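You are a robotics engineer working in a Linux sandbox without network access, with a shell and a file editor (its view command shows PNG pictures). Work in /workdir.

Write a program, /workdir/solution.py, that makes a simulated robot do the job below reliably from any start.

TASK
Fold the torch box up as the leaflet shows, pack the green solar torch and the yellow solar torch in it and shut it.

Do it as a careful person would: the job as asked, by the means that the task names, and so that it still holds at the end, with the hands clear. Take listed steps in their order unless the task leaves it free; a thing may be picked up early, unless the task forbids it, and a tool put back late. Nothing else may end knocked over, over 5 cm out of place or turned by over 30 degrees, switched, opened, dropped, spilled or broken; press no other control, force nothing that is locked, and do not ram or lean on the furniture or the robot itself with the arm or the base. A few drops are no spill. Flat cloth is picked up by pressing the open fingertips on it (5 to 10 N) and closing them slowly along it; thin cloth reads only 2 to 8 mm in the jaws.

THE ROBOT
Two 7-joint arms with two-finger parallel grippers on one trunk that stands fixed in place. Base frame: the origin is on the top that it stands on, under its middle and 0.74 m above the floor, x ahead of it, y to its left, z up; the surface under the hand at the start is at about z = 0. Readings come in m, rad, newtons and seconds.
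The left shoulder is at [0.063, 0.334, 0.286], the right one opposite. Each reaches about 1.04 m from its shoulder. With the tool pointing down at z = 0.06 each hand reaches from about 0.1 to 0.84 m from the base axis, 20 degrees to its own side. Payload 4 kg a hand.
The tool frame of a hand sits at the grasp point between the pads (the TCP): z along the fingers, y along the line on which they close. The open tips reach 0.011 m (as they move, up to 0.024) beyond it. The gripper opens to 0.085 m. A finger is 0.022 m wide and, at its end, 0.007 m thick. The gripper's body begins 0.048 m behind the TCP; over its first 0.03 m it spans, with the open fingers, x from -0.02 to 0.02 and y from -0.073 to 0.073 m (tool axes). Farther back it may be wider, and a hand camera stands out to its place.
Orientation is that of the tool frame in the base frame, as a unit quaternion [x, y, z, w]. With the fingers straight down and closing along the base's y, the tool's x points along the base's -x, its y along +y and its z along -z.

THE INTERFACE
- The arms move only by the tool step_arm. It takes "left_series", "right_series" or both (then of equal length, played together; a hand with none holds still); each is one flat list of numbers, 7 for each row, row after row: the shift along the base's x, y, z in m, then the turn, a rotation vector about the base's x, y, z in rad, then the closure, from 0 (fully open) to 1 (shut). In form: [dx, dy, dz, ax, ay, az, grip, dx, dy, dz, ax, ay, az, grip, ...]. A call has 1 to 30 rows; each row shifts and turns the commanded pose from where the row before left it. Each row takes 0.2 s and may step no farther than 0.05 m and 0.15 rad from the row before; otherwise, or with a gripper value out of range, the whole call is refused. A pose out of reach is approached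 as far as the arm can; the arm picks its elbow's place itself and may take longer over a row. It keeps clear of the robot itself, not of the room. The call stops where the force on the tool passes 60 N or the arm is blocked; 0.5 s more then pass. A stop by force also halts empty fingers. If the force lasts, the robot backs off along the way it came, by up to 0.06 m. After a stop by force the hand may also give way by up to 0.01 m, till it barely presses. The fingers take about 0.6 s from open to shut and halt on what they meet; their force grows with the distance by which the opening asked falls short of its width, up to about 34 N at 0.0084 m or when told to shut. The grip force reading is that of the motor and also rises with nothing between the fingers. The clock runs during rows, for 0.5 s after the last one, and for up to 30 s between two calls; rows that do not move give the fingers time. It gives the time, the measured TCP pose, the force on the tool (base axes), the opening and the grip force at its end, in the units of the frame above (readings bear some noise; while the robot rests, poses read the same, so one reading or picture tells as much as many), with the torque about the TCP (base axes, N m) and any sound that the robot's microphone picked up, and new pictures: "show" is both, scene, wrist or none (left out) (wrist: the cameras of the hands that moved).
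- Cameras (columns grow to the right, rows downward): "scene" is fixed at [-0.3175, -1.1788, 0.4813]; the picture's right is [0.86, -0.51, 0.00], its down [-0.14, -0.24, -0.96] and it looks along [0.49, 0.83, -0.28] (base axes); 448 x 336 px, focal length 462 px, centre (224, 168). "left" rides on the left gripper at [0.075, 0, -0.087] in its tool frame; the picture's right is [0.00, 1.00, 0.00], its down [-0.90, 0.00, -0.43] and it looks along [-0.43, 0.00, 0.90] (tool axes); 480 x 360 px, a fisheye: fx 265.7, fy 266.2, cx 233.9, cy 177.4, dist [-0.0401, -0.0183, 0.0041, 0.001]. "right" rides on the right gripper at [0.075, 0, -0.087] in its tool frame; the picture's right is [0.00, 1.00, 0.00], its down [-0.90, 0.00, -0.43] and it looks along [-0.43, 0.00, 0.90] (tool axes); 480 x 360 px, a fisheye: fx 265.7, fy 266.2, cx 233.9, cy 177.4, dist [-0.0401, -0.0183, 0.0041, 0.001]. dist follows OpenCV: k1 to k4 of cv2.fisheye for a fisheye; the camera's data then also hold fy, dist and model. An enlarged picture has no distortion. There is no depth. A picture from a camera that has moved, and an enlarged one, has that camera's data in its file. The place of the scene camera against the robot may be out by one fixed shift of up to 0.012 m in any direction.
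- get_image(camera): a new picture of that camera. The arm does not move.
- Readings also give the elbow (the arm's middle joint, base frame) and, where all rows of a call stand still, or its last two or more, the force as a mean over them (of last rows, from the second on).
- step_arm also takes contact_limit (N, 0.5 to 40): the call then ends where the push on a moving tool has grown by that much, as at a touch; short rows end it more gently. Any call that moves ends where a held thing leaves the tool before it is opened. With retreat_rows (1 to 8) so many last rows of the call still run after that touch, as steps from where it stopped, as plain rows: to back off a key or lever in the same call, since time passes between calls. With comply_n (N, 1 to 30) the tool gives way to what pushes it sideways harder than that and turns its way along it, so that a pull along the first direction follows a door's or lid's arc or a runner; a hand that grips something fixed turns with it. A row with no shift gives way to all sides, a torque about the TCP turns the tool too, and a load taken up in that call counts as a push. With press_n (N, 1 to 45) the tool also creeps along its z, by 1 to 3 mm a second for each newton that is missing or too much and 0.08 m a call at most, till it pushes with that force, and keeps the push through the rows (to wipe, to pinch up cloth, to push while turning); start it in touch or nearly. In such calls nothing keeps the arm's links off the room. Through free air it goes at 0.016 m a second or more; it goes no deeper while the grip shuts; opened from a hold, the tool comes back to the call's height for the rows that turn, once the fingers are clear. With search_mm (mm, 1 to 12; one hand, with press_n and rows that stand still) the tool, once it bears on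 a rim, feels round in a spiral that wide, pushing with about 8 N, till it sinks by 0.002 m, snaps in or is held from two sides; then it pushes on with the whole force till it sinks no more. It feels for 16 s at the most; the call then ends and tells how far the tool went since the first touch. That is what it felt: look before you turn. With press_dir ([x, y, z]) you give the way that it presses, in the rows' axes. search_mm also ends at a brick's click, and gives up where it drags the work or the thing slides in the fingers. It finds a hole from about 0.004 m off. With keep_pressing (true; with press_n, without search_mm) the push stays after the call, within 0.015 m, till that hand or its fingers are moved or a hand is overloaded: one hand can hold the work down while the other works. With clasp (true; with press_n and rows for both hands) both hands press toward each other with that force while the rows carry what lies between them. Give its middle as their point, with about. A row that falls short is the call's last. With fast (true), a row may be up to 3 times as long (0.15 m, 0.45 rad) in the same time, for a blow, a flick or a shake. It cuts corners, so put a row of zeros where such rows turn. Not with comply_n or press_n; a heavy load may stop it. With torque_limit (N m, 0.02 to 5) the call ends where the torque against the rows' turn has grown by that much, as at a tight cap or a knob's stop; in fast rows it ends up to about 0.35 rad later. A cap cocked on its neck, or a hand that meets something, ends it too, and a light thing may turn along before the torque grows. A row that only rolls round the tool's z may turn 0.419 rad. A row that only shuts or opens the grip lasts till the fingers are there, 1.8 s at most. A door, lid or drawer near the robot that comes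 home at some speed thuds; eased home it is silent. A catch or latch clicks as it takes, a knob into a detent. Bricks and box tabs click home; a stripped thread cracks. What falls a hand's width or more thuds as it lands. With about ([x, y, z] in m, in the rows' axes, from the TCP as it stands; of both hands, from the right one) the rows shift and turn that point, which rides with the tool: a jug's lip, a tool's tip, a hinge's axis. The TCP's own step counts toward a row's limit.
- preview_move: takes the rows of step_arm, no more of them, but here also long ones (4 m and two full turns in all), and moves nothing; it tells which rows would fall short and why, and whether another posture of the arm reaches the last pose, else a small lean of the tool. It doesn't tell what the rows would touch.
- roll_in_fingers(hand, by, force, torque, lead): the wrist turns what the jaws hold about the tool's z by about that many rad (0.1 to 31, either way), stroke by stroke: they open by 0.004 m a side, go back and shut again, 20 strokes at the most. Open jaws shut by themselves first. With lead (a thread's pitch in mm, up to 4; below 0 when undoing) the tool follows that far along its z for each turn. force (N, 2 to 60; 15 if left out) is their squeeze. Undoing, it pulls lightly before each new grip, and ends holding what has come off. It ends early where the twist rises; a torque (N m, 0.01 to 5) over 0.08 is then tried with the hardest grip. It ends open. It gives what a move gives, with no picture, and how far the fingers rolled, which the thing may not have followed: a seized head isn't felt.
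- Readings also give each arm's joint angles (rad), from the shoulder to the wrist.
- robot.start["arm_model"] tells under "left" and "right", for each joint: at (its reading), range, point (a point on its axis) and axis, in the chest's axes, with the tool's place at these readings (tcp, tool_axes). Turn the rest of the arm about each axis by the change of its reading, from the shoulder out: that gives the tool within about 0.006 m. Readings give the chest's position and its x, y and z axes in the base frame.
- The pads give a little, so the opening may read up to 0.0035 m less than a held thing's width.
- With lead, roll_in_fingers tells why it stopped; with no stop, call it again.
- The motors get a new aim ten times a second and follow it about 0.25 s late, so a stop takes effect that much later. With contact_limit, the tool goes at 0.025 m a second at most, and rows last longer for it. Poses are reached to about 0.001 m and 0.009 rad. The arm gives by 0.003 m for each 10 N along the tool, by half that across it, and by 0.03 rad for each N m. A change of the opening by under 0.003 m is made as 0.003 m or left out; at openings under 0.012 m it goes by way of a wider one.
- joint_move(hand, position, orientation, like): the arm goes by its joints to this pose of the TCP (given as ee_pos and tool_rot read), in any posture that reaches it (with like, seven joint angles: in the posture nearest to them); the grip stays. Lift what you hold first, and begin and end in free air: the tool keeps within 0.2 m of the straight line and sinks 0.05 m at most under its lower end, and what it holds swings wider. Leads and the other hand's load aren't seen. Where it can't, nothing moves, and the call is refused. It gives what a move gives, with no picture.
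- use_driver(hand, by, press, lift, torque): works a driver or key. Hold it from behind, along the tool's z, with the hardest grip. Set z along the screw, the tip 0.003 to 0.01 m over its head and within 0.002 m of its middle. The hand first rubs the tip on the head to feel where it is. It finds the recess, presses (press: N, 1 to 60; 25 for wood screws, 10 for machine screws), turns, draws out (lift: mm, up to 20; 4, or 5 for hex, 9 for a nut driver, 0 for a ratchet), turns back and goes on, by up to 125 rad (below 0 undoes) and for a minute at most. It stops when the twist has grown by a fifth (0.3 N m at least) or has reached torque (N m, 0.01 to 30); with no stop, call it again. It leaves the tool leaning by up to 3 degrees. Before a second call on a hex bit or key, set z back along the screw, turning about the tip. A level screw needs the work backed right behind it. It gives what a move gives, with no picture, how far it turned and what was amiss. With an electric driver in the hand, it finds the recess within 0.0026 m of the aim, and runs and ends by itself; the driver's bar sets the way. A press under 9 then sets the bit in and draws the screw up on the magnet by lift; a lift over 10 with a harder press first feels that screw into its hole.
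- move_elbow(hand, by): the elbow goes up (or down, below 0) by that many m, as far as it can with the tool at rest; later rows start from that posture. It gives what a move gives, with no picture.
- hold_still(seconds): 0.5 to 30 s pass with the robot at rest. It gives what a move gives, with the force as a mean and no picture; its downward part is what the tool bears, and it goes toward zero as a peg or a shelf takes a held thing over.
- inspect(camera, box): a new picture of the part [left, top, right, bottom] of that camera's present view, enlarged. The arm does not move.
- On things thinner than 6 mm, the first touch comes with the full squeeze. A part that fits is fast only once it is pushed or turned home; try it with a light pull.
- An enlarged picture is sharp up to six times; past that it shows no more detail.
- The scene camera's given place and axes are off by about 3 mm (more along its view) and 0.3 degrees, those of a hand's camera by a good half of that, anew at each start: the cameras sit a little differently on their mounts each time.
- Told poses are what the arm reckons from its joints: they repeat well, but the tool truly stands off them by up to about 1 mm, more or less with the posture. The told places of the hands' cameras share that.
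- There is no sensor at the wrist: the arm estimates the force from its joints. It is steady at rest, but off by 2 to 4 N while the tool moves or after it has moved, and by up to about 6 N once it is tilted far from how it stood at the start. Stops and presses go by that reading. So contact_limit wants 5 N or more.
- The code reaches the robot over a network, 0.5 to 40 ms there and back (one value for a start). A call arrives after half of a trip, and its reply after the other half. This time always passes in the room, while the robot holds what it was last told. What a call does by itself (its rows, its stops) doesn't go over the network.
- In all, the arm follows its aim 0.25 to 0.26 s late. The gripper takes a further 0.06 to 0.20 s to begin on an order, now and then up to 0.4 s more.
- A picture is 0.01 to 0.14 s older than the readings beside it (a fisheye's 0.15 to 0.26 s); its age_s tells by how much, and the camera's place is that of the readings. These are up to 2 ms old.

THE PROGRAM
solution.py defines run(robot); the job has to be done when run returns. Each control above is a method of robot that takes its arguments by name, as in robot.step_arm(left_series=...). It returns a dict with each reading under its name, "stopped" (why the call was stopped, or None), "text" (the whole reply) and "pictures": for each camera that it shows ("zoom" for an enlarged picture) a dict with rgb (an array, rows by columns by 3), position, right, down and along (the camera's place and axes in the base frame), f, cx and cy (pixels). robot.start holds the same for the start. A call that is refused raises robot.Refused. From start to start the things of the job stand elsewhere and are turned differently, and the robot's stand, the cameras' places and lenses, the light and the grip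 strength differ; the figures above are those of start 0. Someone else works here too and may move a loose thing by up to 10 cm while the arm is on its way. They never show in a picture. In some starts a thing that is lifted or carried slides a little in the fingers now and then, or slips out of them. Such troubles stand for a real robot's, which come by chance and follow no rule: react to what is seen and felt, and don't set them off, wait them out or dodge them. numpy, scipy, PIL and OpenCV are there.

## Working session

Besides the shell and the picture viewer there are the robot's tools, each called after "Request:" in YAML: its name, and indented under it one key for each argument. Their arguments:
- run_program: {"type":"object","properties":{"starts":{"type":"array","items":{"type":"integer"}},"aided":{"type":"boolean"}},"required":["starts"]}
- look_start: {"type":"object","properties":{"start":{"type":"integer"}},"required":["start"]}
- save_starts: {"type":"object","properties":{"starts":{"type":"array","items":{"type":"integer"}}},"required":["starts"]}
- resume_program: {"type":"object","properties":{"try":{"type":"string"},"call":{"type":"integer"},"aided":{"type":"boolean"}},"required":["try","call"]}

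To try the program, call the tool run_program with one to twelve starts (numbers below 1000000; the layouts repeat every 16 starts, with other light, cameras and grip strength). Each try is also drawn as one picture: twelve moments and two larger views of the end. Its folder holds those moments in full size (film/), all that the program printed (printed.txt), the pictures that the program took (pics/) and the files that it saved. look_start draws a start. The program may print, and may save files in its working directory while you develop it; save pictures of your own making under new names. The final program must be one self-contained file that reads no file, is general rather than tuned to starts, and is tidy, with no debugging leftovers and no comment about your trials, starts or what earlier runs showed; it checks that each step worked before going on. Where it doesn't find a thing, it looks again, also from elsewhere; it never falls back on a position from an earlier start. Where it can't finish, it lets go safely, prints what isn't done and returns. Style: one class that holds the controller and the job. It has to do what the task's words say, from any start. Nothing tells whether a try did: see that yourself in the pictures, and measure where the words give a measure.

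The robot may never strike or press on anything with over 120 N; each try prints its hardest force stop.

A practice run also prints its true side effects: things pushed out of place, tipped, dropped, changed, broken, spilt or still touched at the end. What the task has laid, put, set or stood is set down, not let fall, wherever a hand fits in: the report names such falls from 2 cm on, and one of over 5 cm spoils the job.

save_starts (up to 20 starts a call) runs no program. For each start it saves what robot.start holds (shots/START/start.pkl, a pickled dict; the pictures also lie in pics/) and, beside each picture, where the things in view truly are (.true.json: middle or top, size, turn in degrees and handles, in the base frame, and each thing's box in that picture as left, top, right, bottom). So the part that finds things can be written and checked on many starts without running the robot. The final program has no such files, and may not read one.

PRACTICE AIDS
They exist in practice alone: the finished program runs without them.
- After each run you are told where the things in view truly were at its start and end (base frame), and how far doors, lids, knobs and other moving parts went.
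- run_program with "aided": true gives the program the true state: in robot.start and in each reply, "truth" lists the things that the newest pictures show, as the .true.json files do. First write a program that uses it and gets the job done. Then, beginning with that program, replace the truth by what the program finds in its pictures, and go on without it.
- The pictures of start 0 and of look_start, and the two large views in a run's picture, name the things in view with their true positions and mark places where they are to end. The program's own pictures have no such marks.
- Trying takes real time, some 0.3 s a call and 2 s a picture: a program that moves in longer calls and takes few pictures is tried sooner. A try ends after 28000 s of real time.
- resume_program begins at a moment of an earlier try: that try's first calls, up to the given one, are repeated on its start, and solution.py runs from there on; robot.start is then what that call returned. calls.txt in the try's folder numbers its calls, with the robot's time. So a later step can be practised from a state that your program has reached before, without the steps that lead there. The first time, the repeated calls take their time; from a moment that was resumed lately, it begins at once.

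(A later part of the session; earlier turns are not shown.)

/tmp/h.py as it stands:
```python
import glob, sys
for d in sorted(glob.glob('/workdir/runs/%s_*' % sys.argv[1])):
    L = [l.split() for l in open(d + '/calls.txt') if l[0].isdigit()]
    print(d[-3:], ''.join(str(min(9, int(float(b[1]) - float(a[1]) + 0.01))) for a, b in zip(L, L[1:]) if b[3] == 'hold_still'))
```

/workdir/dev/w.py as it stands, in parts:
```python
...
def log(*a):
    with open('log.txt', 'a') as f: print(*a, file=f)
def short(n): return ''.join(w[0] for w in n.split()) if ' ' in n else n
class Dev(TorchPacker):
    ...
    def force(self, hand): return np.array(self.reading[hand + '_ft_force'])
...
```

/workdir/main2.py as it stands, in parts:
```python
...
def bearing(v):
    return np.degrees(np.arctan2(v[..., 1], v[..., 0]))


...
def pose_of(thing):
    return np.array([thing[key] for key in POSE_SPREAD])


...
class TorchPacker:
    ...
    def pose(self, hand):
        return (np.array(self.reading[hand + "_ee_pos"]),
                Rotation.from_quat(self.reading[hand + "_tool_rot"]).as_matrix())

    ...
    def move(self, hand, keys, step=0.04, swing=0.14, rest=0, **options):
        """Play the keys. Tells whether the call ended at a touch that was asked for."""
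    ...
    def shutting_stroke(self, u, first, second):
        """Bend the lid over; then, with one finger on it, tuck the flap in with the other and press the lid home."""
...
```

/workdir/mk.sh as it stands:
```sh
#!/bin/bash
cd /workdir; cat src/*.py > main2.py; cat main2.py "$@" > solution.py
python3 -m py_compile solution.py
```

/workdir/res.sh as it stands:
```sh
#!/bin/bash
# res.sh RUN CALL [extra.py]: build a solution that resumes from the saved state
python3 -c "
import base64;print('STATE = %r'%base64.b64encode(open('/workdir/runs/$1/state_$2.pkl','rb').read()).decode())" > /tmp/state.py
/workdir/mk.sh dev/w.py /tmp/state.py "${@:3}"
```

Request:
run_program:
  starts: [496,497,499,500,503,504,505,507,508,509,510,511]

```text
start 496: the program ran to its end; ended at 1419 s after 677 calls; force stops 0; side effects: none; picture: runs/137_start496/film.png
truly, at the start (base frame, m): torch box middle [0.174, -0.157, 0.001], turned 10.0 degrees; green solar torch middle [0.265, 0.233, 0.024], turned -113.0 degrees; torch box inside top [0.174, -0.156, 0.002], turned 10.0 degrees; yellow solar torch middle [0.262, -0.457, 0.024], turned -72.0 degrees; box leaflet middle [0.492, -0.079, 0.133], turned -86.0 degrees; torch box right side middle [0.309, -0.132, 0.001], turned to -0.0 degrees (shut 90.0, open 0.0); torch box right back ear middle [0.288, -0.025, 0.001], turned to 0.0 degrees (shut 90.0, open 0.0); torch box right front ear middle [0.328, -0.24, 0.001], turned to -0.0 degrees (shut 90.0, open 0.0); torch box right lid wing middle [0.256, 0.093, 0.001], turned to 0.0 degrees (shut 90.0, open 0.0)
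truly, at the end (base frame, m): torch box middle [0.247, -0.144, 0.001], turned -1.0 degrees; green solar torch middle [0.247, -0.163, 0.026], turned -91.0 degrees; torch box inside top [0.247, -0.143, 0.002], turned -1.0 degrees; yellow solar torch middle [0.246, -0.102, 0.026], turned 90.0 degrees; mirror cone middle [0.313, 0.6, 0.009], turned -90.0 degrees; lantern globe middle [0.313, 0.72, 0.03], turned -90.0 degrees; solar lid middle [0.183, 0.6, 0.005], turned -90.0 degrees; torch box wall top middle [0.246, -0.224, 0.067], turned to 86.5 degrees (shut 90.0, open 0.0); torch box front wall middle [0.246, -0.226, 0.034], turned to 89.6 degrees (shut 90.0, open 0.0); torch box inner wall middle [0.246, -0.221, 0.035], turned to 92.8 degrees (shut 90.0, open 0.0); torch box lid flap middle [0.246, -0.218, 0.036], turned to 88.4 degrees (shut 90.0, open 0.0)
truly, parts that move: torch box right side turns from 90 (shut) to 0 (open) degrees: -0 at the start, -0 to 158.6 on the way, 89.8 at the end; torch box right back ear turns from 90 (shut) to 0 (open) degrees: 0 at the start, -61.2 to 152.9 on the way, 90 at the end; torch box right front ear turns from 90 (shut) to 0 (open) degrees: -0 at the start, -61.3 to 152.6 on the way, 89.6 at the end; torch box right lid wing turns from 90 (shut) to 0 (open) degrees: 0 at the start, 0 to 157.6 on the way, 93.1 at the end; torch box inner wall turns from 90 (shut) to 0 (open) degrees: -0 at the start, -0.3 to 108 on the way, 92.8 at the end; torch box back wall turns from 90 (shut) to 0 (open) degrees: -0 at the start, -1.1 to 90.4 on the way, 88.9 at the end; torch box wall top turns from 90 (shut) to 0 (open) degrees: -0 at the start, -0.2 to 101.1 on the way, 86.5 at the end; torch box front wall turns from 90 (shut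) to 0 (open) degrees: -0 at the start, -0.7 to 90.4 on the way, 89.6 at the end
The box is folded, packed and shut.

start 497: the program ran to its end; ended at 1371 s after 658 calls; force stops 0; side effects: none; picture: runs/137_start497/film.png
truly, at the start (base frame, m): torch box middle [0.193, -0.121, 0.001], turned -166.0 degrees; green solar torch middle [0.118, -0.633, 0.024], turned 122.0 degrees; torch box inside top [0.194, -0.122, 0.002], turned -166.0 degrees; yellow solar torch middle [0.211, 0.136, 0.024], turned 68.0 degrees; torch box lid flap middle [0.277, -0.445, 0.001], turned to -0.0 degrees (shut 90.0, open 0.0); torch box left lid wing middle [0.373, -0.313, 0.001], turned to 0.0 degrees (shut 90.0, open 0.0); torch box left side middle [0.326, -0.087, 0.001], turned to 0.0 degrees (shut 90.0, open 0.0); torch box left back ear middle [0.352, -0.193, 0.001], turned to 0.0 degrees (shut 90.0, open 0.0); torch box lid middle [0.25, -0.341, 0.001], turned to -0.0 degrees (shut 90.0, open 0.0); torch box left front ear middle [0.298, 0.019, 0.001], turned to -0.0 degrees (shut 90.0, open 0.0)
truly, at the end (base frame, m): torch box wall top middle [0.245, 0.228, 0.067], turned to 87.2 degrees (shut 90.0, open 0.0); solar lid middle [0.117, -0.95, 0.005], turned 90.0 degrees; torch box front wall middle [0.245, 0.23, 0.034], turned to 89.6 degrees (shut 90.0, open 0.0); torch box inner wall middle [0.245, 0.225, 0.035], turned to 92.1 degrees (shut 90.0, open 0.0)
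truly, parts that move: torch box lid flap turns from 90 (shut) to 0 (open) degrees: -0 at the start, -0 to 97.6 on the way, 87.2 at the end; torch box left lid wing turns from 90 (shut) to 0 (open) degrees: 0 at the start, 0 to 157.2 on the way, 93 at the end; torch box left side turns from 90 (shut) to 0 (open) degrees: 0 at the start, 0 to 157.2 on the way, 90 at the end; torch box left back ear turns from 90 (shut) to 0 (open) degrees: 0 at the start, -56.3 to 152.5 on the way, 89.5 at the end; torch box lid turns from 90 (shut) to 0 (open) degrees: -0 at the start, -1.4 to 92.8 on the way, 92.8 at the end; torch box left front ear turns from 90 (shut) to 0 (open) degrees: -0 at the start, -56.4 to 153.7 on the way, 89.6 at the end; torch box right lid wing turns from 90 (shut) to 0 (open) degrees: 0 at the start, 0 to 157.6 on the way, 93 at the end; torch box front wall turns from 90 (shut) to 0 (open) degrees: -0 at the start, -2.2 to 90.4 on the way, 89.6 at the end
The box is folded, packed and shut.

start 499: the program ran to its end; ended at 1434 s after 666 calls; force stops 0; side effects: none; picture: runs/137_start499/film.png
truly, at the start (base frame, m): torch box middle [0.167, -0.128, 0.001], turned 5.0 degrees; green solar torch middle [0.233, 0.312, 0.024], turned -80.0 degrees; torch box inside top [0.167, -0.127, 0.002], turned 5.0 degrees; yellow solar torch middle [0.245, -0.356, 0.024], turned -75.0 degrees; box leaflet middle [0.494, -0.157, 0.133], turned -97.0 degrees; torch box right side middle [0.304, -0.117, 0.001], turned to -0.0 degrees (shut 90.0, open 0.0); torch box right back ear middle [0.295, -0.008, 0.001], turned to 0.0 degrees (shut 90.0, open 0.0); torch box right front ear middle [0.312, -0.226, 0.001], turned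 to -0.0 degrees (shut 90.0, open 0.0)
truly, at the end (base frame, m): torch box middle [0.246, -0.148, 0.001], turned 0.0 degrees; green solar torch middle [0.243, -0.168, 0.026], turned -90.0 degrees; torch box inside top [0.246, -0.147, 0.002], turned 0.0 degrees; yellow solar torch middle [0.248, -0.104, 0.026], turned 90.0 degrees; mirror cone middle [0.313, 0.7, 0.009], turned -90.0 degrees; solar lid middle [0.183, 0.7, 0.005], turned -90.0 degrees; lantern globe middle [0.313, 0.82, 0.03], turned -90.0 degrees; lantern foot middle [0.263, 0.96, 0.02], turned -90.0 degrees; torch box wall top middle [0.246, -0.228, 0.067], turned to 86.6 degrees (shut 90.0, open 0.0); torch box front wall middle [0.246, -0.231, 0.034], turned to 89.6 degrees (shut 90.0, open 0.0); torch box inner wall middle [0.246, -0.225, 0.035], turned to 92.7 degrees (shut 90.0, open 0.0); torch box lid flap middle [0.246, -0.222, 0.035], turned to 87.2 degrees (shut 90.0, open 0.0)
truly, parts that move: torch box right side turns from 90 (shut) to 0 (open) degrees: -0 at the start, -0 to 157.7 on the way, 90 at the end; torch box right back ear turns from 90 (shut) to 0 (open) degrees: 0 at the start, -58.1 to 152.5 on the way, 89.5 at the end; torch box right front ear turns from 90 (shut) to 0 (open) degrees: -0 at the start, -58.1 to 153 on the way, 89.6 at the end; torch box inner wall turns from 90 (shut) to 0 (open) degrees: -0 at the start, -1.6 to 107.9 on the way, 92.7 at the end; torch box right lid wing turns from 90 (shut) to 0 (open) degrees: 0 at the start, 0 to 156.6 on the way, 92.3 at the end; torch box back wall turns from 90 (shut) to 0 (open) degrees: -0 at the start, -1.7 to 90.4 on the way, 88.2 at the end; torch box wall top turns from 90 (shut) to 0 (open) degrees: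 -0 at the start, -0 to 100.6 on the way, 86.6 at the end; torch box lid flap turns from 90 (shut) to 0 (open) degrees: -0 at the start, -0 to 97.8 on the way, 87.2 at the end
The box is folded, packed and shut.

start 500: the program ran to its end; ended at 1282 s after 613 calls; force stops 0; side effects: none; picture: runs/137_start500/film.png
truly, at the start (base frame, m): torch box middle [0.114, 0.154, 0.001], turned 173.0 degrees; green solar torch middle [0.236, -0.257, 0.024], turned 97.0 degrees; torch box inside top [0.114, 0.153, 0.002], turned 173.0 degrees; yellow solar torch middle [0.209, 0.522, 0.024], turned 64.0 degrees; torch box left back ear middle [0.236, 0.029, 0.001], turned to 0.0 degrees (shut 90.0, open 0.0); torch box left side middle [0.25, 0.137, 0.001], turned to 0.0 degrees (shut 90.0, open 0.0); torch box left lid wing middle [0.211, -0.091, 0.001], turned to 0.0 degrees (shut 90.0, open 0.0); torch box left front ear middle [0.263, 0.245, 0.001], turned to -0.0 degrees (shut 90.0, open 0.0); torch box back wall middle [0.1, 0.039, 0.001], turned to -0.0 degrees (shut 90.0, open 0.0); torch box lid middle [0.087, -0.071, 0.001], turned to 0.0 degrees (shut 90.0, open 0.0)
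truly, at the end (base frame, m): torch box middle [0.247, 0.145, 0.001], turned -179.0 degrees; solar lid middle [0.117, -0.6, 0.005], turned 90.0 degrees; mirror cone middle [-0.013, -0.6, 0.009], turned 90.0 degrees; lantern globe middle [-0.013, -0.72, 0.03], turned 90.0 degrees; lantern foot middle [0.037, -0.86, 0.02], turned 90.0 degrees; torch box wall top middle [0.246, 0.225, 0.067], turned to 87.3 degrees (shut 90.0, open 0.0); torch box front wall middle [0.246, 0.227, 0.034], turned to 89.6 degrees (shut 90.0, open 0.0); torch box inner wall middle [0.246, 0.222, 0.035], turned to 92.0 degrees (shut 90.0, open 0.0); torch box lid flap middle [0.246, 0.218, 0.036], turned to 87.4 degrees (shut 90.0, open 0.0)
truly, parts that move: torch box left back ear turns from 90 (shut) to 0 (open) degrees: 0 at the start, -27.7 to 153.5 on the way, 89.9 at the end; torch box left side turns from 90 (shut) to 0 (open) degrees: 0 at the start, 0 to 149.6 on the way, 90.4 at the end; torch box left lid wing turns from 90 (shut) to 0 (open) degrees: 0 at the start, 0 to 158.9 on the way, 93.6 at the end; torch box left front ear turns from 90 (shut) to 0 (open) degrees: -0 at the start, -27.7 to 152.8 on the way, 89.6 at the end; torch box back wall turns from 90 (shut) to 0 (open) degrees: -0 at the start, -3.2 to 90.4 on the way, 88.2 at the end; torch box lid turns from 90 (shut) to 0 (open) degrees: 0 at the start, -1.5 to 92.6 on the way, 92.6 at the end; torch box inner wall turns from 90 (shut) to 0 (open) degrees: -0 at the start, -0.2 to 104.4 on the way, 92 at the end; torch box wall top turns from 90 (shut) to 0 (open) degrees: -0 at the start, -0 to 100.5 on the way, 87.3 at the end
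The box is folded, packed and shut.

start 503: the program ran to its end; ended at 1465 s after 689 calls; force stops 0; side effects: none; picture: runs/137_start503/film.png
truly, at the start (base frame, m): torch box middle [0.097, -0.155, 0.001], turned -177.0 degrees; green solar torch middle [0.186, -0.618, 0.024], turned 62.0 degrees; torch box inside top [0.097, -0.156, 0.002], turned -177.0 degrees; yellow solar torch middle [0.03, 0.169, 0.024], turned 95.0 degrees; torch box left front ear middle [0.228, -0.039, 0.001], turned to -0.0 degrees (shut 90.0, open 0.0); solar lid middle [0.067, -0.95, 0.005], turned 90.0 degrees; torch box left side middle [0.234, -0.148, 0.001], turned to 0.0 degrees (shut 90.0, open 0.0); mirror cone middle [-0.063, -0.95, 0.009], turned 90.0 degrees; torch box left back ear middle [0.238, -0.257, 0.001], turned to 0.0 degrees (shut 90.0, open 0.0); lantern globe middle [-0.063, -1.07, 0.03], turned 90.0 degrees; torch box front wall middle [0.092, -0.039, 0.001], turned to -0.0 degrees (shut 90.0, open 0.0); torch box wall top middle [0.091, -0.004, 0.001], turned to -0.0 degrees (shut 90.0, open 0.0); torch box inner wall middle [0.089, 0.031, 0.001], turned to -0.0 degrees (shut 90.0, open 0.0); torch box lid flap middle [0.112, -0.488, 0.001], turned to -0.0 degrees (shut 90.0, open 0.0); torch box back wall middle [0.103, -0.27, 0.001], turned to -0.0 degrees (shut 90.0, open 0.0); torch box left lid wing middle [0.233, -0.379, 0.001], turned to 0.0 degrees (shut 90.0, open 0.0)
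truly, at the end (base frame, m): torch box wall top middle [0.246, 0.223, 0.067], turned to 87.0 degrees (shut 90.0, open 0.0); torch box front wall middle [0.246, 0.225, 0.034], turned to 89.6 degrees (shut 90.0, open 0.0); torch box inner wall middle [0.246, 0.22, 0.035], turned to 92.4 degrees (shut 90.0, open 0.0); torch box lid flap middle [0.246, 0.216, 0.036], turned to 87.4 degrees (shut 90.0, open 0.0)
truly, parts that move: torch box left front ear turns from 90 (shut) to 0 (open) degrees: -0 at the start, -55.5 to 153.2 on the way, 89.6 at the end; torch box left side turns from 90 (shut) to 0 (open) degrees: 0 at the start, 0 to 157 on the way, 90.9 at the end; torch box left back ear turns from 90 (shut) to 0 (open) degrees: 0 at the start, -55.4 to 152.4 on the way, 89.6 at the end; torch box front wall turns from 90 (shut) to 0 (open) degrees: -0 at the start, -2.2 to 90.4 on the way, 89.6 at the end; torch box wall top turns from 90 (shut) to 0 (open) degrees: -0 at the start, -0.2 to 100.6 on the way, 87 at the end; torch box inner wall turns from 90 (shut) to 0 (open) degrees: -0 at the start, -1.6 to 105.9 on the way, 92.4 at the end; torch box lid flap turns from 90 (shut) to 0 (open) degrees: -0 at the start, -0 to 99 on the way, 87.4 at the end; torch box back wall turns from 90 (shut) to 0 (open) degrees: -0 at the start, -0.3 to 90.4 on the way, 88.2 at the end
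The box is folded, packed and shut.

start 504: the program ran to its end; ended at 1981 s after 919 calls; force stops 0; side effects: none; picture: runs/137_start504/film.png
truly, at the start (base frame, m): torch box middle [0.0, 0.175, 0.001], turned 172.0 degrees; green solar torch middle [0.046, -0.219, 0.024], turned 100.0 degrees; torch box inside top [0.0, 0.174, 0.002], turned 172.0 degrees; yellow solar torch middle [0.043, 0.488, 0.024], turned 50.0 degrees; torch box left back ear middle [0.12, 0.048, 0.001], turned to 0.0 degrees (shut 90.0, open 0.0); torch box left side middle [0.135, 0.156, 0.001], turned to 0.0 degrees (shut 90.0, open 0.0)
truly, at the end (base frame, m): solar lid middle [-0.033, -0.65, 0.005], turned 90.0 degrees
truly, parts that move: torch box left back ear turns from 90 (shut) to 0 (open) degrees: 0 at the start, -59.2 to 153 on the way, 89.5 at the end; torch box left side turns from 90 (shut) to 0 (open) degrees: 0 at the start, 0 to 158 on the way, 89.7 at the end; torch box left front ear turns from 90 (shut) to 0 (open) degrees: -0 at the start, -59.2 to 152.9 on the way, 89.6 at the end; torch box inner wall turns from 90 (shut) to 0 (open) degrees: -0 at the start, -0.4 to 106.1 on the way, 92 at the end; torch box wall top turns from 90 (shut) to 0 (open) degrees: -0 at the start, -0 to 100.8 on the way, 87.4 at the end; torch box front wall turns from 90 (shut) to 0 (open) degrees: -0 at the start, -0.7 to 90.4 on the way, 89.6 at the end; torch box left lid wing turns from 90 (shut) to 0 (open) degrees: 0 at the start, -1 to 158.1 on the way, 93.1 at the end; torch box back wall turns from 90 (shut) to 0 (open) degrees: -0 at the start, -0.8 to 90.4 on the way, 88.2 at the end
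While trying to fold the left back ear in: the right hand was short of its aim.
While trying to fold the right front ear in: the right hand was short of its aim.
The box is folded, packed and shut.

start 505: the program ran to its end; ended at 1396 s after 679 calls; force stops 0; side effects: none; picture: runs/137_start505/film.png
truly, at the start (base frame, m): torch box middle [0.267, -0.111, 0.001], turned 180.0 degrees; green solar torch middle [0.152, -0.587, 0.024], turned 118.0 degrees; torch box inside top [0.267, -0.112, 0.002], turned 180.0 degrees; yellow solar torch middle [0.235, 0.121, 0.024], turned 108.0 degrees; torch box left front ear middle [0.403, -0.003, 0.001], turned to -0.0 degrees (shut 90.0, open 0.0); torch box front wall middle [0.267, 0.004, 0.001], turned to -0.0 degrees (shut 90.0, open 0.0); torch box left side middle [0.403, -0.112, 0.001], turned to -0.0 degrees (shut 90.0, open 0.0); torch box wall top middle [0.267, 0.04, 0.001], turned to -0.0 degrees (shut 90.0, open 0.0); torch box inner wall middle [0.268, 0.075, 0.001], turned to -0.0 degrees (shut 90.0, open 0.0); mirror cone middle [0.037, -0.95, 0.009], turned 90.0 degrees; solar lid middle [0.167, -0.95, 0.005], turned 90.0 degrees; torch box left back ear middle [0.402, -0.221, 0.001], turned to -0.0 degrees (shut 90.0, open 0.0); torch box right front ear middle [0.131, -0.001, 0.001], turned to 0.0 degrees (shut 90.0, open 0.0); torch box back wall middle [0.266, -0.226, 0.001], turned to -0.0 degrees (shut 90.0, open 0.0); lantern globe middle [0.037, -1.07, 0.03], turned 90.0 degrees; torch box right side middle [0.13, -0.11, 0.001], turned to 0.0 degrees (shut 90.0, open 0.0)
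truly, at the end (base frame, m): solar lid middle [0.167, -0.95, 0.005], turned 90.0 degrees; torch box wall top middle [0.244, 0.226, 0.067], turned to 87.0 degrees (shut 90.0, open 0.0); torch box inner wall middle [0.244, 0.223, 0.035], turned to 92.4 degrees (shut 90.0, open 0.0)
truly, parts that move: torch box left front ear turns from 90 (shut) to 0 (open) degrees: -0 at the start, -54.9 to 153.1 on the way, 89.6 at the end; torch box front wall turns from 90 (shut) to 0 (open) degrees: -0 at the start, -1.3 to 90.4 on the way, 89.6 at the end; torch box left side turns from 90 (shut) to 0 (open) degrees: -0 at the start, -0 to 156.8 on the way, 90.1 at the end; torch box wall top turns from 90 (shut) to 0 (open) degrees: -0 at the start, -0.2 to 100.7 on the way, 87 at the end; torch box inner wall turns from 90 (shut) to 0 (open) degrees: -0 at the start, -0 to 105.4 on the way, 92.4 at the end; torch box left back ear turns from 90 (shut) to 0 (open) degrees: -0 at the start, -54.8 to 151.7 on the way, 89.5 at the end; torch box right front ear turns from 90 (shut) to 0 (open) degrees: 0 at the start, -55.9 to 153.8 on the way, 89.6 at the end; torch box back wall turns from 90 (shut) to 0 (open) degrees: -0 at the start, -0.4 to 90.4 on the way, 88.2 at the end
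The box is folded, packed and shut.

start 507: the program ran to its end; ended at 1429 s after 671 calls; force stops 0; side effects: none; picture: runs/137_start507/film.png
truly, at the start (base frame, m): torch box middle [0.215, -0.152, 0.001], turned 159.0 degrees; green solar torch middle [0.229, -0.552, 0.024], turned 100.0 degrees; torch box inside top [0.215, -0.153, 0.002], turned 159.0 degrees; yellow solar torch middle [0.178, 0.194, 0.024], turned 112.0 degrees; torch box left front ear middle [0.382, -0.1, 0.001], turned to -0.0 degrees (shut 90.0, open 0.0); torch box left lid wing middle [0.248, -0.413, 0.001], turned to 0.0 degrees (shut 90.0, open 0.0); torch box left side middle [0.343, -0.202, 0.001], turned to 0.0 degrees (shut 90.0, open 0.0); torch box left back ear middle [0.303, -0.303, 0.001], turned to 0.0 degrees (shut 90.0, open 0.0); torch box inner wall middle [0.283, 0.021, 0.001], turned to -0.0 degrees (shut 90.0, open 0.0); torch box wall top middle [0.27, -0.012, 0.001], turned to -0.0 degrees (shut 90.0, open 0.0); torch box front wall middle [0.257, -0.044, 0.001], turned to -0.0 degrees (shut 90.0, open 0.0); torch box lid flap middle [0.094, -0.463, 0.001], turned to -0.0 degrees (shut 90.0, open 0.0); torch box lid middle [0.133, -0.363, 0.001], turned to 0.0 degrees (shut 90.0, open 0.0)
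truly, at the end (base frame, m): solar lid middle [0.167, -0.95, 0.005], turned 90.0 degrees; torch box wall top middle [0.246, 0.236, 0.067], turned to 86.5 degrees (shut 90.0, open 0.0); torch box inner wall middle [0.246, 0.233, 0.035], turned to 92.9 degrees (shut 90.0, open 0.0)
truly, parts that move: torch box left front ear turns from 90 (shut) to 0 (open) degrees: -0 at the start, -57.5 to 152.8 on the way, 89.6 at the end; torch box left lid wing turns from 90 (shut) to 0 (open) degrees: 0 at the start, 0 to 156.8 on the way, 92.7 at the end; torch box left side turns from 90 (shut) to 0 (open) degrees: 0 at the start, 0 to 157.5 on the way, 90.1 at the end; torch box left back ear turns from 90 (shut) to 0 (open) degrees: 0 at the start, -57.4 to 153.1 on the way, 89.5 at the end; torch box inner wall turns from 90 (shut) to 0 (open) degrees: -0 at the start, -0.3 to 106.7 on the way, 92.9 at the end; torch box wall top turns from 90 (shut) to 0 (open) degrees: -0 at the start, -0.1 to 100.7 on the way, 86.5 at the end; torch box front wall turns from 90 (shut) to 0 (open) degrees: -0 at the start, -2.2 to 90.4 on the way, 89.6 at the end; torch box lid flap turns from 90 (shut) to 0 (open) degrees: -0 at the start, -0 to 98.8 on the way, 87.3 at the end
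The box is folded, packed and shut.

start 508: the program ran to its end; ended at 1338 s after 640 calls; force stops 0; side effects: none; picture: runs/137_start508/film.png
truly, at the start (base frame, m): torch box middle [0.244, -0.089, 0.001], turned 166.0 degrees; green solar torch middle [0.254, -0.553, 0.024], turned 120.0 degrees; torch box inside top [0.244, -0.091, 0.002], turned 166.0 degrees; yellow solar torch middle [0.245, 0.199, 0.024], turned 86.0 degrees; torch box left front ear middle [0.403, -0.016, 0.001], turned to -0.0 degrees (shut 90.0, open 0.0); torch box left side middle [0.377, -0.122, 0.001], turned to -0.0 degrees (shut 90.0, open 0.0); torch box front wall middle [0.272, 0.023, 0.001], turned to -0.0 degrees (shut 90.0, open 0.0); torch box wall top middle [0.28, 0.057, 0.001], turned to -0.0 degrees (shut 90.0, open 0.0); torch box inner wall middle [0.288, 0.091, 0.001], turned to -0.0 degrees (shut 90.0, open 0.0); torch box left back ear middle [0.351, -0.228, 0.001], turned to 0.0 degrees (shut 90.0, open 0.0); torch box back wall middle [0.217, -0.201, 0.001], turned to -0.0 degrees (shut 90.0, open 0.0); torch box right front ear middle [0.138, 0.049, 0.001], turned to -0.0 degrees (shut 90.0, open 0.0); torch box right side middle [0.112, -0.057, 0.001], turned to -0.0 degrees (shut 90.0, open 0.0); torch box left lid wing middle [0.312, -0.344, 0.001], turned to 0.0 degrees (shut 90.0, open 0.0); torch box right back ear middle [0.086, -0.163, 0.001], turned to 0.0 degrees (shut 90.0, open 0.0); torch box lid flap middle [0.165, -0.414, 0.001], turned to -0.0 degrees (shut 90.0, open 0.0)
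truly, at the end (base frame, m): solar lid middle [0.167, -0.95, 0.005], turned 90.0 degrees; torch box wall top middle [0.245, 0.232, 0.067], turned to 87.1 degrees (shut 90.0, open 0.0); torch box inner wall middle [0.245, 0.23, 0.035], turned to 92.3 degrees (shut 90.0, open 0.0)
truly, parts that move: torch box left front ear turns from 90 (shut) to 0 (open) degrees: -0 at the start, -56.2 to 153.2 on the way, 89.6 at the end; torch box left side turns from 90 (shut) to 0 (open) degrees: -0 at the start, -0 to 157.2 on the way, 90.4 at the end; torch box front wall turns from 90 (shut) to 0 (open) degrees: -0 at the start, -1.2 to 90.4 on the way, 89.6 at the end; torch box wall top turns from 90 (shut) to 0 (open) degrees: -0 at the start, -0 to 101.9 on the way, 87.1 at the end; torch box inner wall turns from 90 (shut) to 0 (open) degrees: -0 at the start, -1.6 to 106.1 on the way, 92.3 at the end; torch box left back ear turns from 90 (shut) to 0 (open) degrees: 0 at the start, -56.2 to 152.5 on the way, 89.6 at the end; torch box back wall turns from 90 (shut) to 0 (open) degrees: -0 at the start, -0.5 to 90.4 on the way, 88.2 at the end; torch box right front ear turns from 90 (shut) to 0 (open) degrees: -0 at the start, -58.3 to 152.7 on the way, 89.6 at the end
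The box is folded, packed and shut.

start 509: the program ran to its end; ended at 1561 s after 751 calls; force stops 0; side effects: none; picture: runs/137_start509/film.png
truly, at the start (base frame, m): torch box middle [0.256, -0.193, 0.001], turned 161.0 degrees; green solar torch middle [0.195, -0.542, 0.024], turned 100.0 degrees; torch box inside top [0.255, -0.194, 0.002], turned 161.0 degrees; yellow solar torch middle [0.175, 0.198, 0.024], turned 79.0 degrees; torch box left front ear middle [0.42, -0.134, 0.001], turned to -0.0 degrees (shut 90.0, open 0.0); torch box lid flap middle [0.147, -0.509, 0.001], turned to -0.0 degrees (shut 90.0, open 0.0); torch box inner wall middle [0.316, -0.018, 0.001], turned to -0.0 degrees (shut 90.0, open 0.0); torch box wall top middle [0.305, -0.051, 0.001], turned to -0.0 degrees (shut 90.0, open 0.0); torch box front wall middle [0.293, -0.084, 0.001], turned to -0.0 degrees (shut 90.0, open 0.0); torch box left side middle [0.385, -0.238, 0.001], turned to -0.0 degrees (shut 90.0, open 0.0); torch box left lid wing middle [0.299, -0.452, 0.001], turned to 0.0 degrees (shut 90.0, open 0.0); torch box lid middle [0.182, -0.407, 0.001], turned to 0.0 degrees (shut 90.0, open 0.0); solar lid middle [0.167, -0.95, 0.005], turned 90.0 degrees; mirror cone middle [0.037, -0.95, 0.009], turned 90.0 degrees; torch box right lid wing middle [0.061, -0.37, 0.001], turned to 0.0 degrees (shut 90.0, open 0.0)
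truly, at the end (base frame, m): torch box wall top middle [0.243, 0.271, 0.067], turned to 86.7 degrees (shut 90.0, open 0.0); torch box inner wall middle [0.243, 0.268, 0.035], turned to 92.6 degrees (shut 90.0, open 0.0); solar lid middle [0.167, -0.95, 0.005], turned 90.0 degrees
truly, parts that move: torch box left front ear turns from 90 (shut) to 0 (open) degrees: -0 at the start, -59.3 to 152.8 on the way, 89.6 at the end; torch box lid flap turns from 90 (shut) to 0 (open) degrees: -0 at the start, -0 to 106.1 on the way, 87.9 at the end; torch box inner wall turns from 90 (shut) to 0 (open) degrees: -0 at the start, -1.1 to 106.6 on the way, 92.6 at the end; torch box wall top turns from 90 (shut) to 0 (open) degrees: -0 at the start, -0.1 to 100.7 on the way, 86.7 at the end; torch box front wall turns from 90 (shut) to 0 (open) degrees: -0 at the start, -0.1 to 90.4 on the way, 89.6 at the end; torch box left side turns from 90 (shut) to 0 (open) degrees: -0 at the start, -0 to 158 on the way, 90.4 at the end; torch box left lid wing turns from 90 (shut) to 0 (open) degrees: 0 at the start, 0 to 157.7 on the way, 92.7 at the end; torch box lid turns from 90 (shut) to 0 (open) degrees: 0 at the start, -1.5 to 92.1 on the way, 92.1 at the end
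The box is folded, packed and shut.

start 510: the program ran to its end; ended at 1473 s after 695 calls; force stops 0; side effects: none; picture: runs/137_start510/film.png
truly, at the start (base frame, m): torch box middle [0.096, -0.156, 0.001], turned 0.0 degrees; green solar torch middle [0.235, 0.359, 0.024], turned -76.0 degrees; torch box inside top [0.096, -0.155, 0.002], turned 0.0 degrees; yellow solar torch middle [0.267, -0.432, 0.024], turned -123.0 degrees; box leaflet middle [0.475, -0.033, 0.133], turned -98.0 degrees; torch box right back ear middle [0.233, -0.048, 0.001], turned to 0.0 degrees (shut 90.0, open 0.0); torch box right side middle [0.233, -0.157, 0.001], turned to -0.0 degrees (shut 90.0, open 0.0); torch box right front ear middle [0.232, -0.266, 0.001], turned to -0.0 degrees (shut 90.0, open 0.0); torch box right lid wing middle [0.223, 0.074, 0.001], turned to 0.0 degrees (shut 90.0, open 0.0); torch box inner wall middle [0.096, -0.342, 0.001], turned to -0.0 degrees (shut 90.0, open 0.0)
truly, at the end (base frame, m): torch box middle [0.23, -0.146, 0.001], turned 0.0 degrees; green solar torch middle [0.229, -0.166, 0.026], turned -91.0 degrees; torch box inside top [0.23, -0.145, 0.002], turned 0.0 degrees; yellow solar torch middle [0.232, -0.103, 0.026], turned 90.0 degrees; mirror cone middle [0.313, 0.7, 0.009], turned -90.0 degrees; solar lid middle [0.183, 0.7, 0.005], turned -90.0 degrees; lantern globe middle [0.313, 0.82, 0.03], turned -90.0 degrees; lantern foot middle [0.263, 0.96, 0.02], turned -90.0 degrees; torch box wall top middle [0.23, -0.226, 0.067], turned to 86.3 degrees (shut 90.0, open 0.0); torch box front wall middle [0.23, -0.229, 0.034], turned to 89.6 degrees (shut 90.0, open 0.0); torch box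 inner wall middle [0.23, -0.223, 0.035], turned to 93.1 degrees (shut 90.0, open 0.0); torch box lid flap middle [0.23, -0.22, 0.036], turned to 87.6 degrees (shut 90.0, open 0.0)
truly, parts that move: torch box right back ear turns from 90 (shut) to 0 (open) degrees: 0 at the start, -56.4 to 152.7 on the way, 89.5 at the end; torch box right side turns from 90 (shut) to 0 (open) degrees: -0 at the start, -0 to 157.3 on the way, 89.9 at the end; torch box right front ear turns from 90 (shut) to 0 (open) degrees: -0 at the start, -56.4 to 153.2 on the way, 89.6 at the end; torch box right lid wing turns from 90 (shut) to 0 (open) degrees: 0 at the start, 0 to 157.1 on the way, 92.6 at the end; torch box inner wall turns from 90 (shut) to 0 (open) degrees: -0 at the start, -0.3 to 106.8 on the way, 93.1 at the end; torch box wall top turns from 90 (shut) to 0 (open) degrees: -0 at the start, -0 to 100.4 on the way, 86.3 at the end; torch box lid flap turns from 90 (shut) to 0 (open) degrees: -0 at the start, -0 to 98.5 on the way, 87.6 at the end; torch box lid turns from 90 (shut) to 0 (open) degrees: 0 at the start, -1.6 to 92.4 on the way, 92.4 at the end
The box is folded, packed and shut.

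start 511: the program ran to its end; ended at 1381 s after 644 calls; force stops 0; side effects: none; picture: runs/137_start511/film.png
truly, at the start (base frame, m): torch box middle [0.222, -0.085, 0.001], turned -167.0 degrees; green solar torch middle [0.154, -0.548, 0.024], turned 118.0 degrees; torch box inside top [0.222, -0.086, 0.002], turned -167.0 degrees; yellow solar torch middle [0.279, 0.181, 0.024], turned 65.0 degrees; torch box left side middle [0.355, -0.055, 0.001], turned to 0.0 degrees (shut 90.0, open 0.0); torch box left back ear middle [0.379, -0.161, 0.001], turned to 0.0 degrees (shut 90.0, open 0.0); torch box left front ear middle [0.33, 0.052, 0.001], turned to -0.0 degrees (shut 90.0, open 0.0); mirror cone middle [0.037, -0.95, 0.009], turned 90.0 degrees; solar lid middle [0.167, -0.95, 0.005], turned 90.0 degrees; torch box left lid wing middle [0.395, -0.282, 0.001], turned to 0.0 degrees (shut 90.0, open 0.0)
truly, at the end (base frame, m): solar lid middle [0.167, -0.95, 0.005], turned 90.0 degrees; torch box wall top middle [0.244, 0.227, 0.067], turned to 86.7 degrees (shut 90.0, open 0.0); torch box inner wall middle [0.244, 0.224, 0.035], turned to 92.6 degrees (shut 90.0, open 0.0)
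truly, parts that move: torch box left side turns from 90 (shut) to 0 (open) degrees: 0 at the start, 0 to 157.9 on the way, 90.3 at the end; torch box left back ear turns from 90 (shut) to 0 (open) degrees: 0 at the start, -58.9 to 152.6 on the way, 89.6 at the end; torch box left front ear turns from 90 (shut) to 0 (open) degrees: -0 at the start, -59 to 153.4 on the way, 89.6 at the end; torch box left lid wing turns from 90 (shut) to 0 (open) degrees: 0 at the start, 0 to 156.7 on the way, 92.4 at the end; torch box lid flap turns from 90 (shut) to 0 (open) degrees: -0 at the start, -0 to 98 on the way, 87.6 at the end; torch box lid turns from 90 (shut) to 0 (open) degrees: 0 at the start, -1.5 to 92.4 on the way, 92.4 at the end; torch box front wall turns from 90 (shut) to 0 (open) degrees: -0 at the start, -0.8 to 90.4 on the way, 89.6 at the end; torch box back wall turns from 90 (shut) to 0 (open) degrees: -0 at the start, -0.9 to 90.4 on the way, 88.2 at the end
The box is folded, packed and shut.
```

```bash
cd /workdir; cat /tmp/m.py; python3 /tmp/m.py 137; python3 /tmp/h.py 137; python3 - <<'E'
from PIL import Image, ImageDraw
import glob
fs=sorted(glob.glob('runs/137_start509/pics/*.png'))[-24:]
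W=Image.new('RGB',(6*320,4*240))
for i,f in enumerate(fs):
    im=Image.open(f).convert('RGB').resize((320,240)); ImageDraw.Draw(im).text((4,4),f.split('/')[-1],fill=(255,0,0)); W.paste(im,(i%6*320,i//6*240))
W.save('c.png')
E
```

```text
import cv2, numpy as np, glob, os, sys
runs = sorted(glob.glob('/workdir/runs/%s_*' % sys.argv[1]))
A, B = [], []
for d in runs:
    f = cv2.imread(d + '/film.png')[600:1000, 53:586]; f = cv2.resize(f, (400, 300))
    cv2.putText(f, d[-3:], (5, 20), 0, 0.7, (0, 0, 255), 2); A.append(f)
    names = sorted((n for n in os.listdir(d + '/pics') if n.endswith('.png')), key=lambda n: int(n.split('_')[0]))
    p = [cv2.resize(cv2.imread(d + '/pics/' + n), (266, 200)) for n in (names[-3], names[-1])]
    p = np.hstack(p); cv2.putText(p, d[-3:], (5, 20), 0, 0.7, (0, 0, 255), 2); B.append(p)
def grid(L, n):
    L = L + [0 * L[0]] * (-len(L) % n); return np.vstack([np.hstack(L[i:i + n]) for i in range(0, len(L), n)])
cv2.imwrite('/workdir/a.png', grid(A, 4)); cv2.imwrite('/workdir/b.png', grid(B, 3))
496 3737777733737373775
497 3737777733737373775
499 3737777733737373775
500 3737777733737373775
503 373777773333737373775
504 3737777733737373775
505 3737777733737373775
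507 3737777733737373775
508 3737777733737373775
509 373777773333737373775
510 3737777733737373775
511 3737777733737373775
```

View /workdir/b.png

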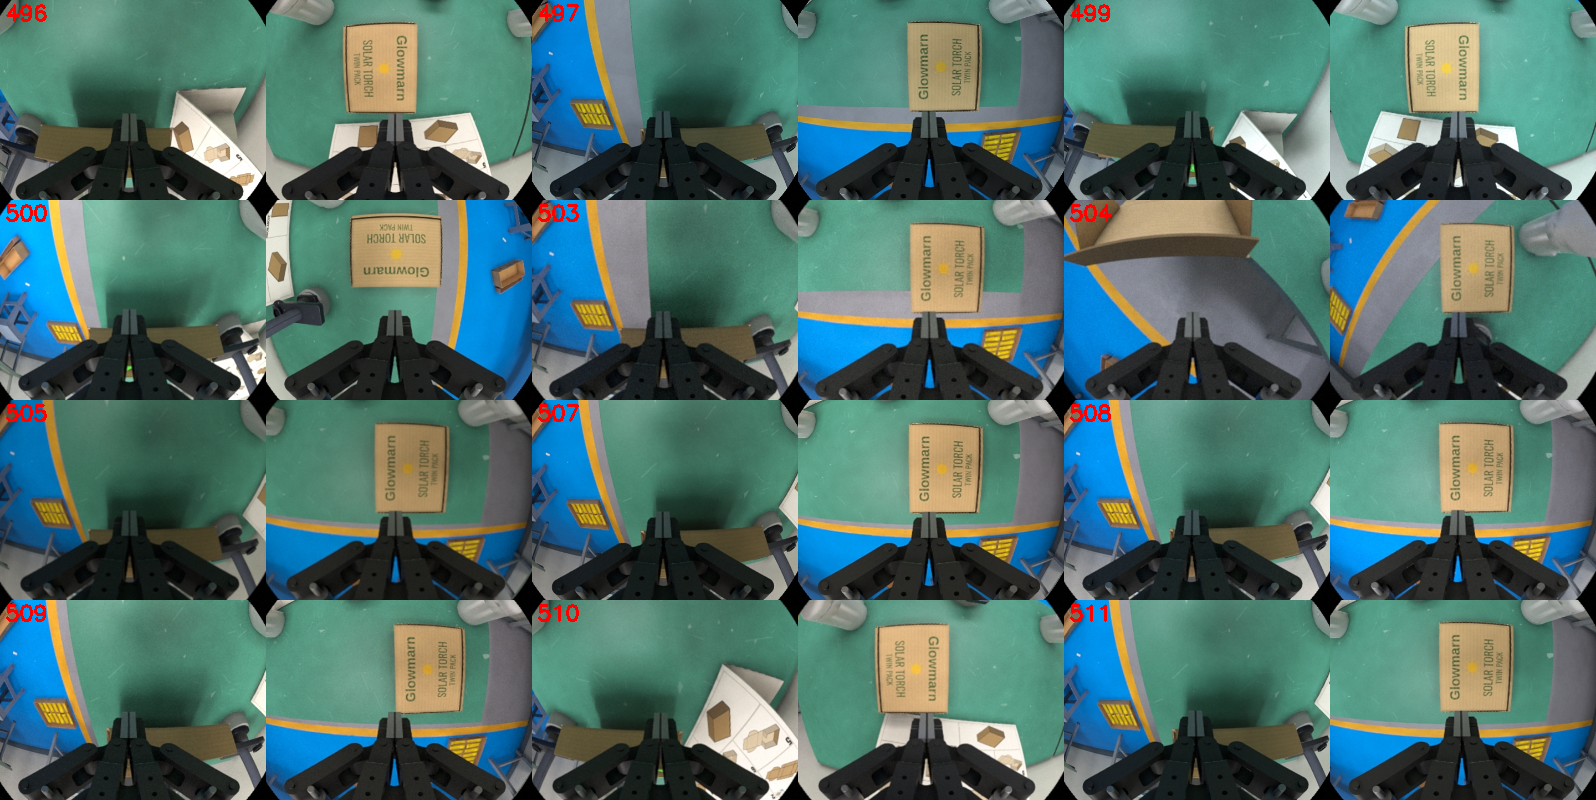

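View /workdir/c.png

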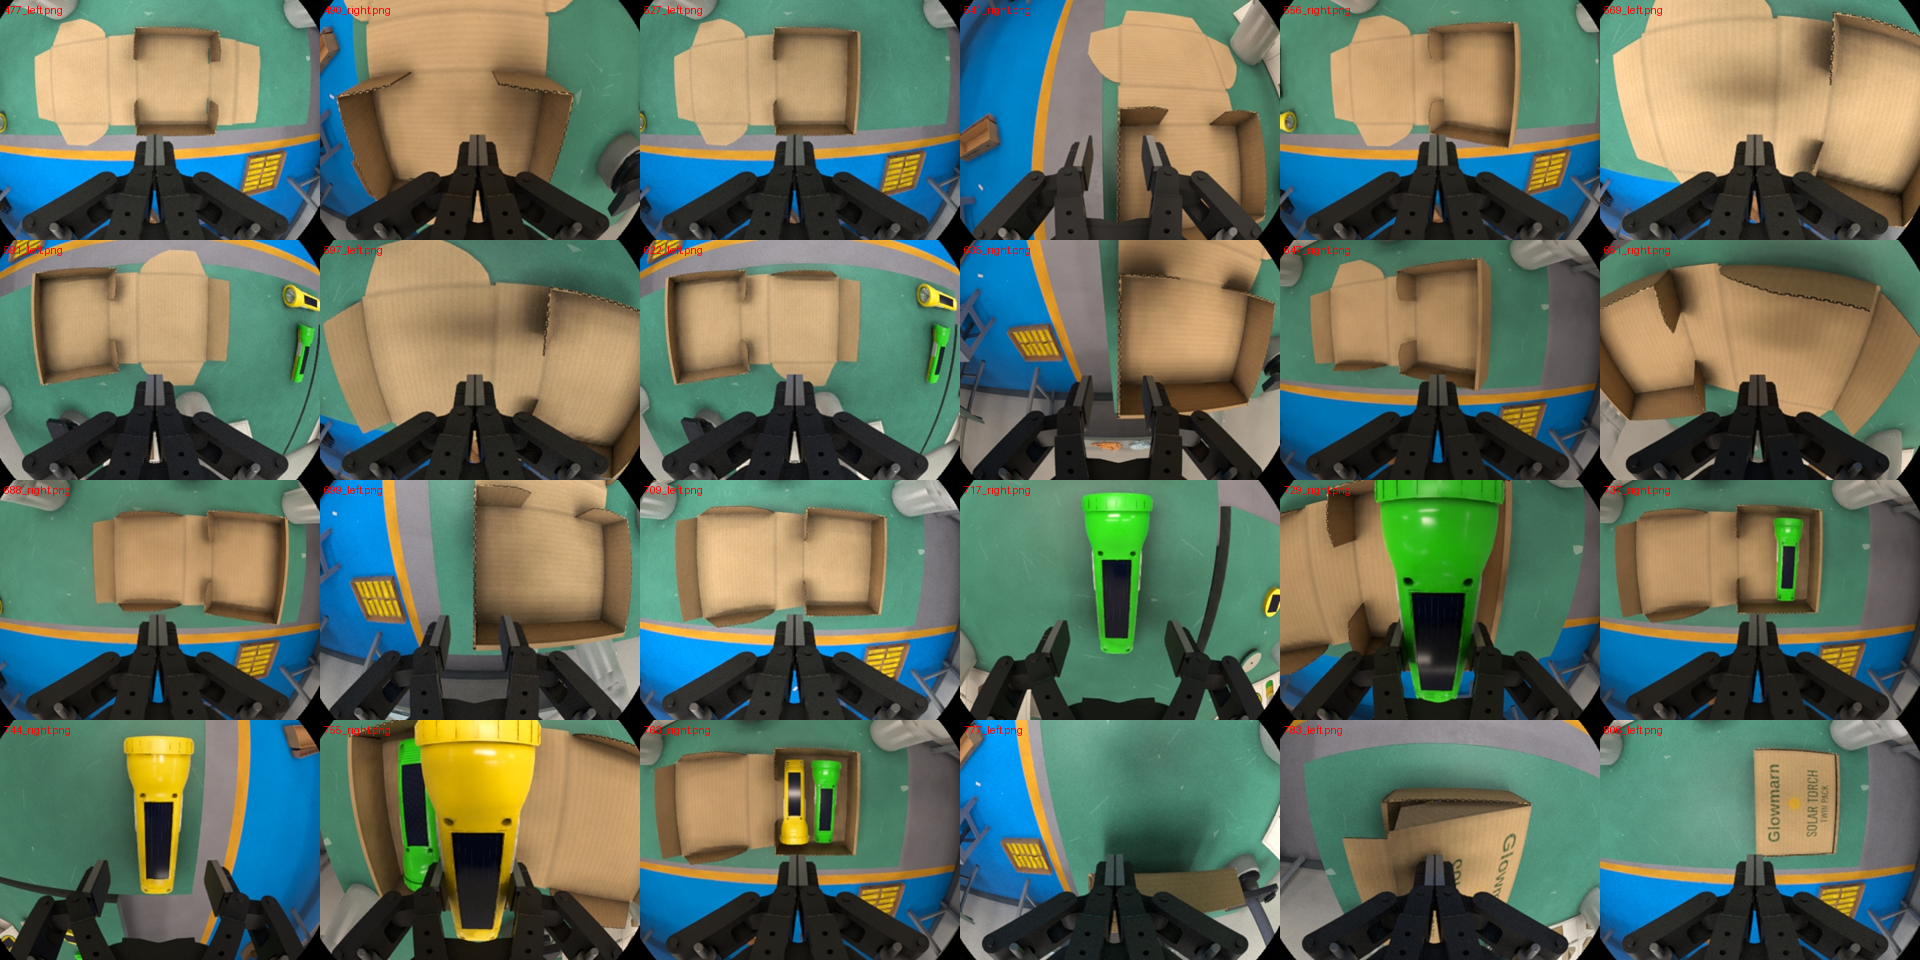

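```bash
cd /workdir; sed -i 's/names\[-3\]/names[-4]/' /tmp/m.py; python3 /tmp/m.py 137; tail -32 runs/137_start509/calls.txt
```

```text
720 1486.5 s step_arm
721 1487.4 s step_arm
722 1488.3 s step_arm
723 1488.3 s get_image
724 1491.8 s step_arm
725 1494.3 s step_arm
726 1497.6 s step_arm
727 1499.0 s move_elbow
728 1502.2 s step_arm
729 1503.0 s step_arm
730 1503.8 s move_elbow
731 1504.9 s step_arm
732 1513.2 s step_arm
733 1514.3 s step_arm
734 1515.2 s step_arm
735 1522.7 s hold_still
736 1524.4 s step_arm
737 1525.5 s step_arm
738 1531.1 s hold_still
739 1535.0 s step_arm
740 1537.3 s step_arm
741 1540.5 s step_arm
742 1546.2 s step_arm
743 1546.9 s step_arm
744 1547.8 s step_arm
745 1547.9 s get_image
746 1552.0 s step_arm
747 1554.9 s step_arm
748 1557.2 s step_arm
749 1558.0 s move_elbow
750 1558.8 s move_elbow
751 1560.7 s joint_move
```

View /workdir/b.png

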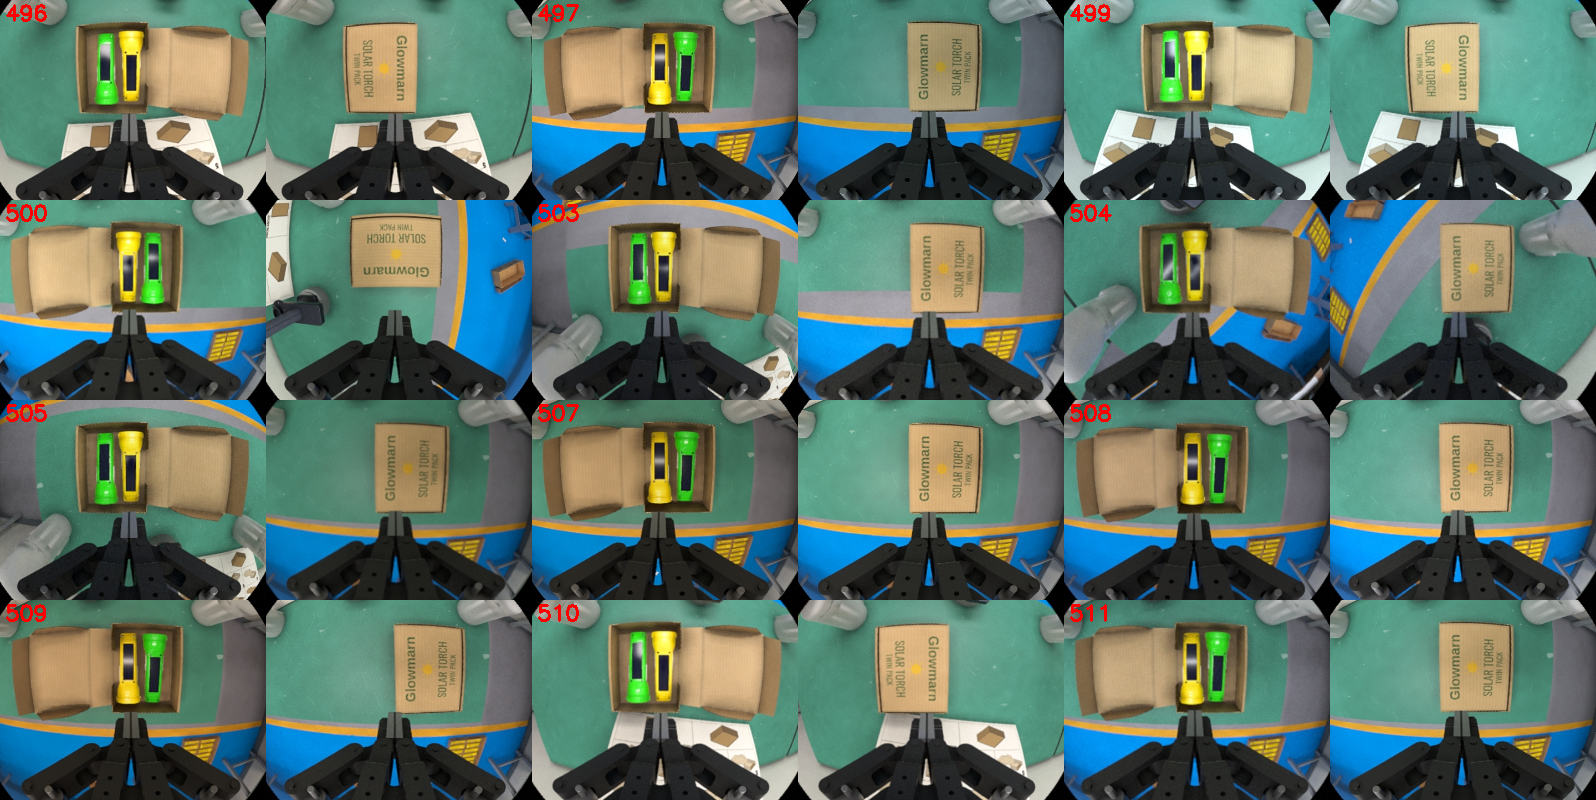

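```bash
cd /workdir; cat > /tmp/e.py <<'E'
def truth(self):
    T = {}
    for c in ('scene', 'left'):
        r = self.robot.get_image(camera=c)
        T.update({t['name'].replace('torch box ', '').replace('lid ', ''): t for t in r.get('truth', [])})
    b = T.get('torch box') or {}
    return '%s %s ' % (b.get('centre') or ('wt', T.get('wall top', {}).get('centre')), b.get('yaw')) + ' '.join('%s=%s' % (short(k), T[k]['now']) for k in ('back wall', 'lid', 'flap') if k in T)
def shut_lid(self):
    hand = 'left'
    for h in HANDS: self.aim[h] = self.pose(h); self.grip[h] = 1.0
    p, ax = self.pose(hand)
    second = 1 if ax[:, 0] @ self.across > 0 else -1
    self.box['yaw'] = bearing(second * ax[:, 0])
    u = min((0, 0.04, -0.04, 0.07, -0.07), key=lambda u: np.linalg.norm(self.shutting_stroke(u, 1, second)[0][-1][0] - p))
    d = p - self.shutting_stroke(u, 1, second)[0][-1][0]
    self.box['x'] += d[0]; self.box['y'] += d[1] + 0.0005
    log(u, second, d, pose_of(self.box), self.pose('right')[0])
    tuck = self.shutting_stroke(u, 1, second)[1]
    log(truth(self))
    for i, key in enumerate(tuck):
        r = self.move(hand, [key], step=0.008, contact_limit=16)
        log(i, r, truth(self), self.force(hand), 1000 * (self.aim[hand][0] - self.pose(hand)[0]), self.pose(hand)[0])
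    raise SystemExit
Dev.shut_lid = shut_lid
_run = run
def run(robot):
    try: _run(robot)
    except SystemExit: pass
E
./res.sh 132_start411 587 /tmp/e.py
```

```text
(no output)
```

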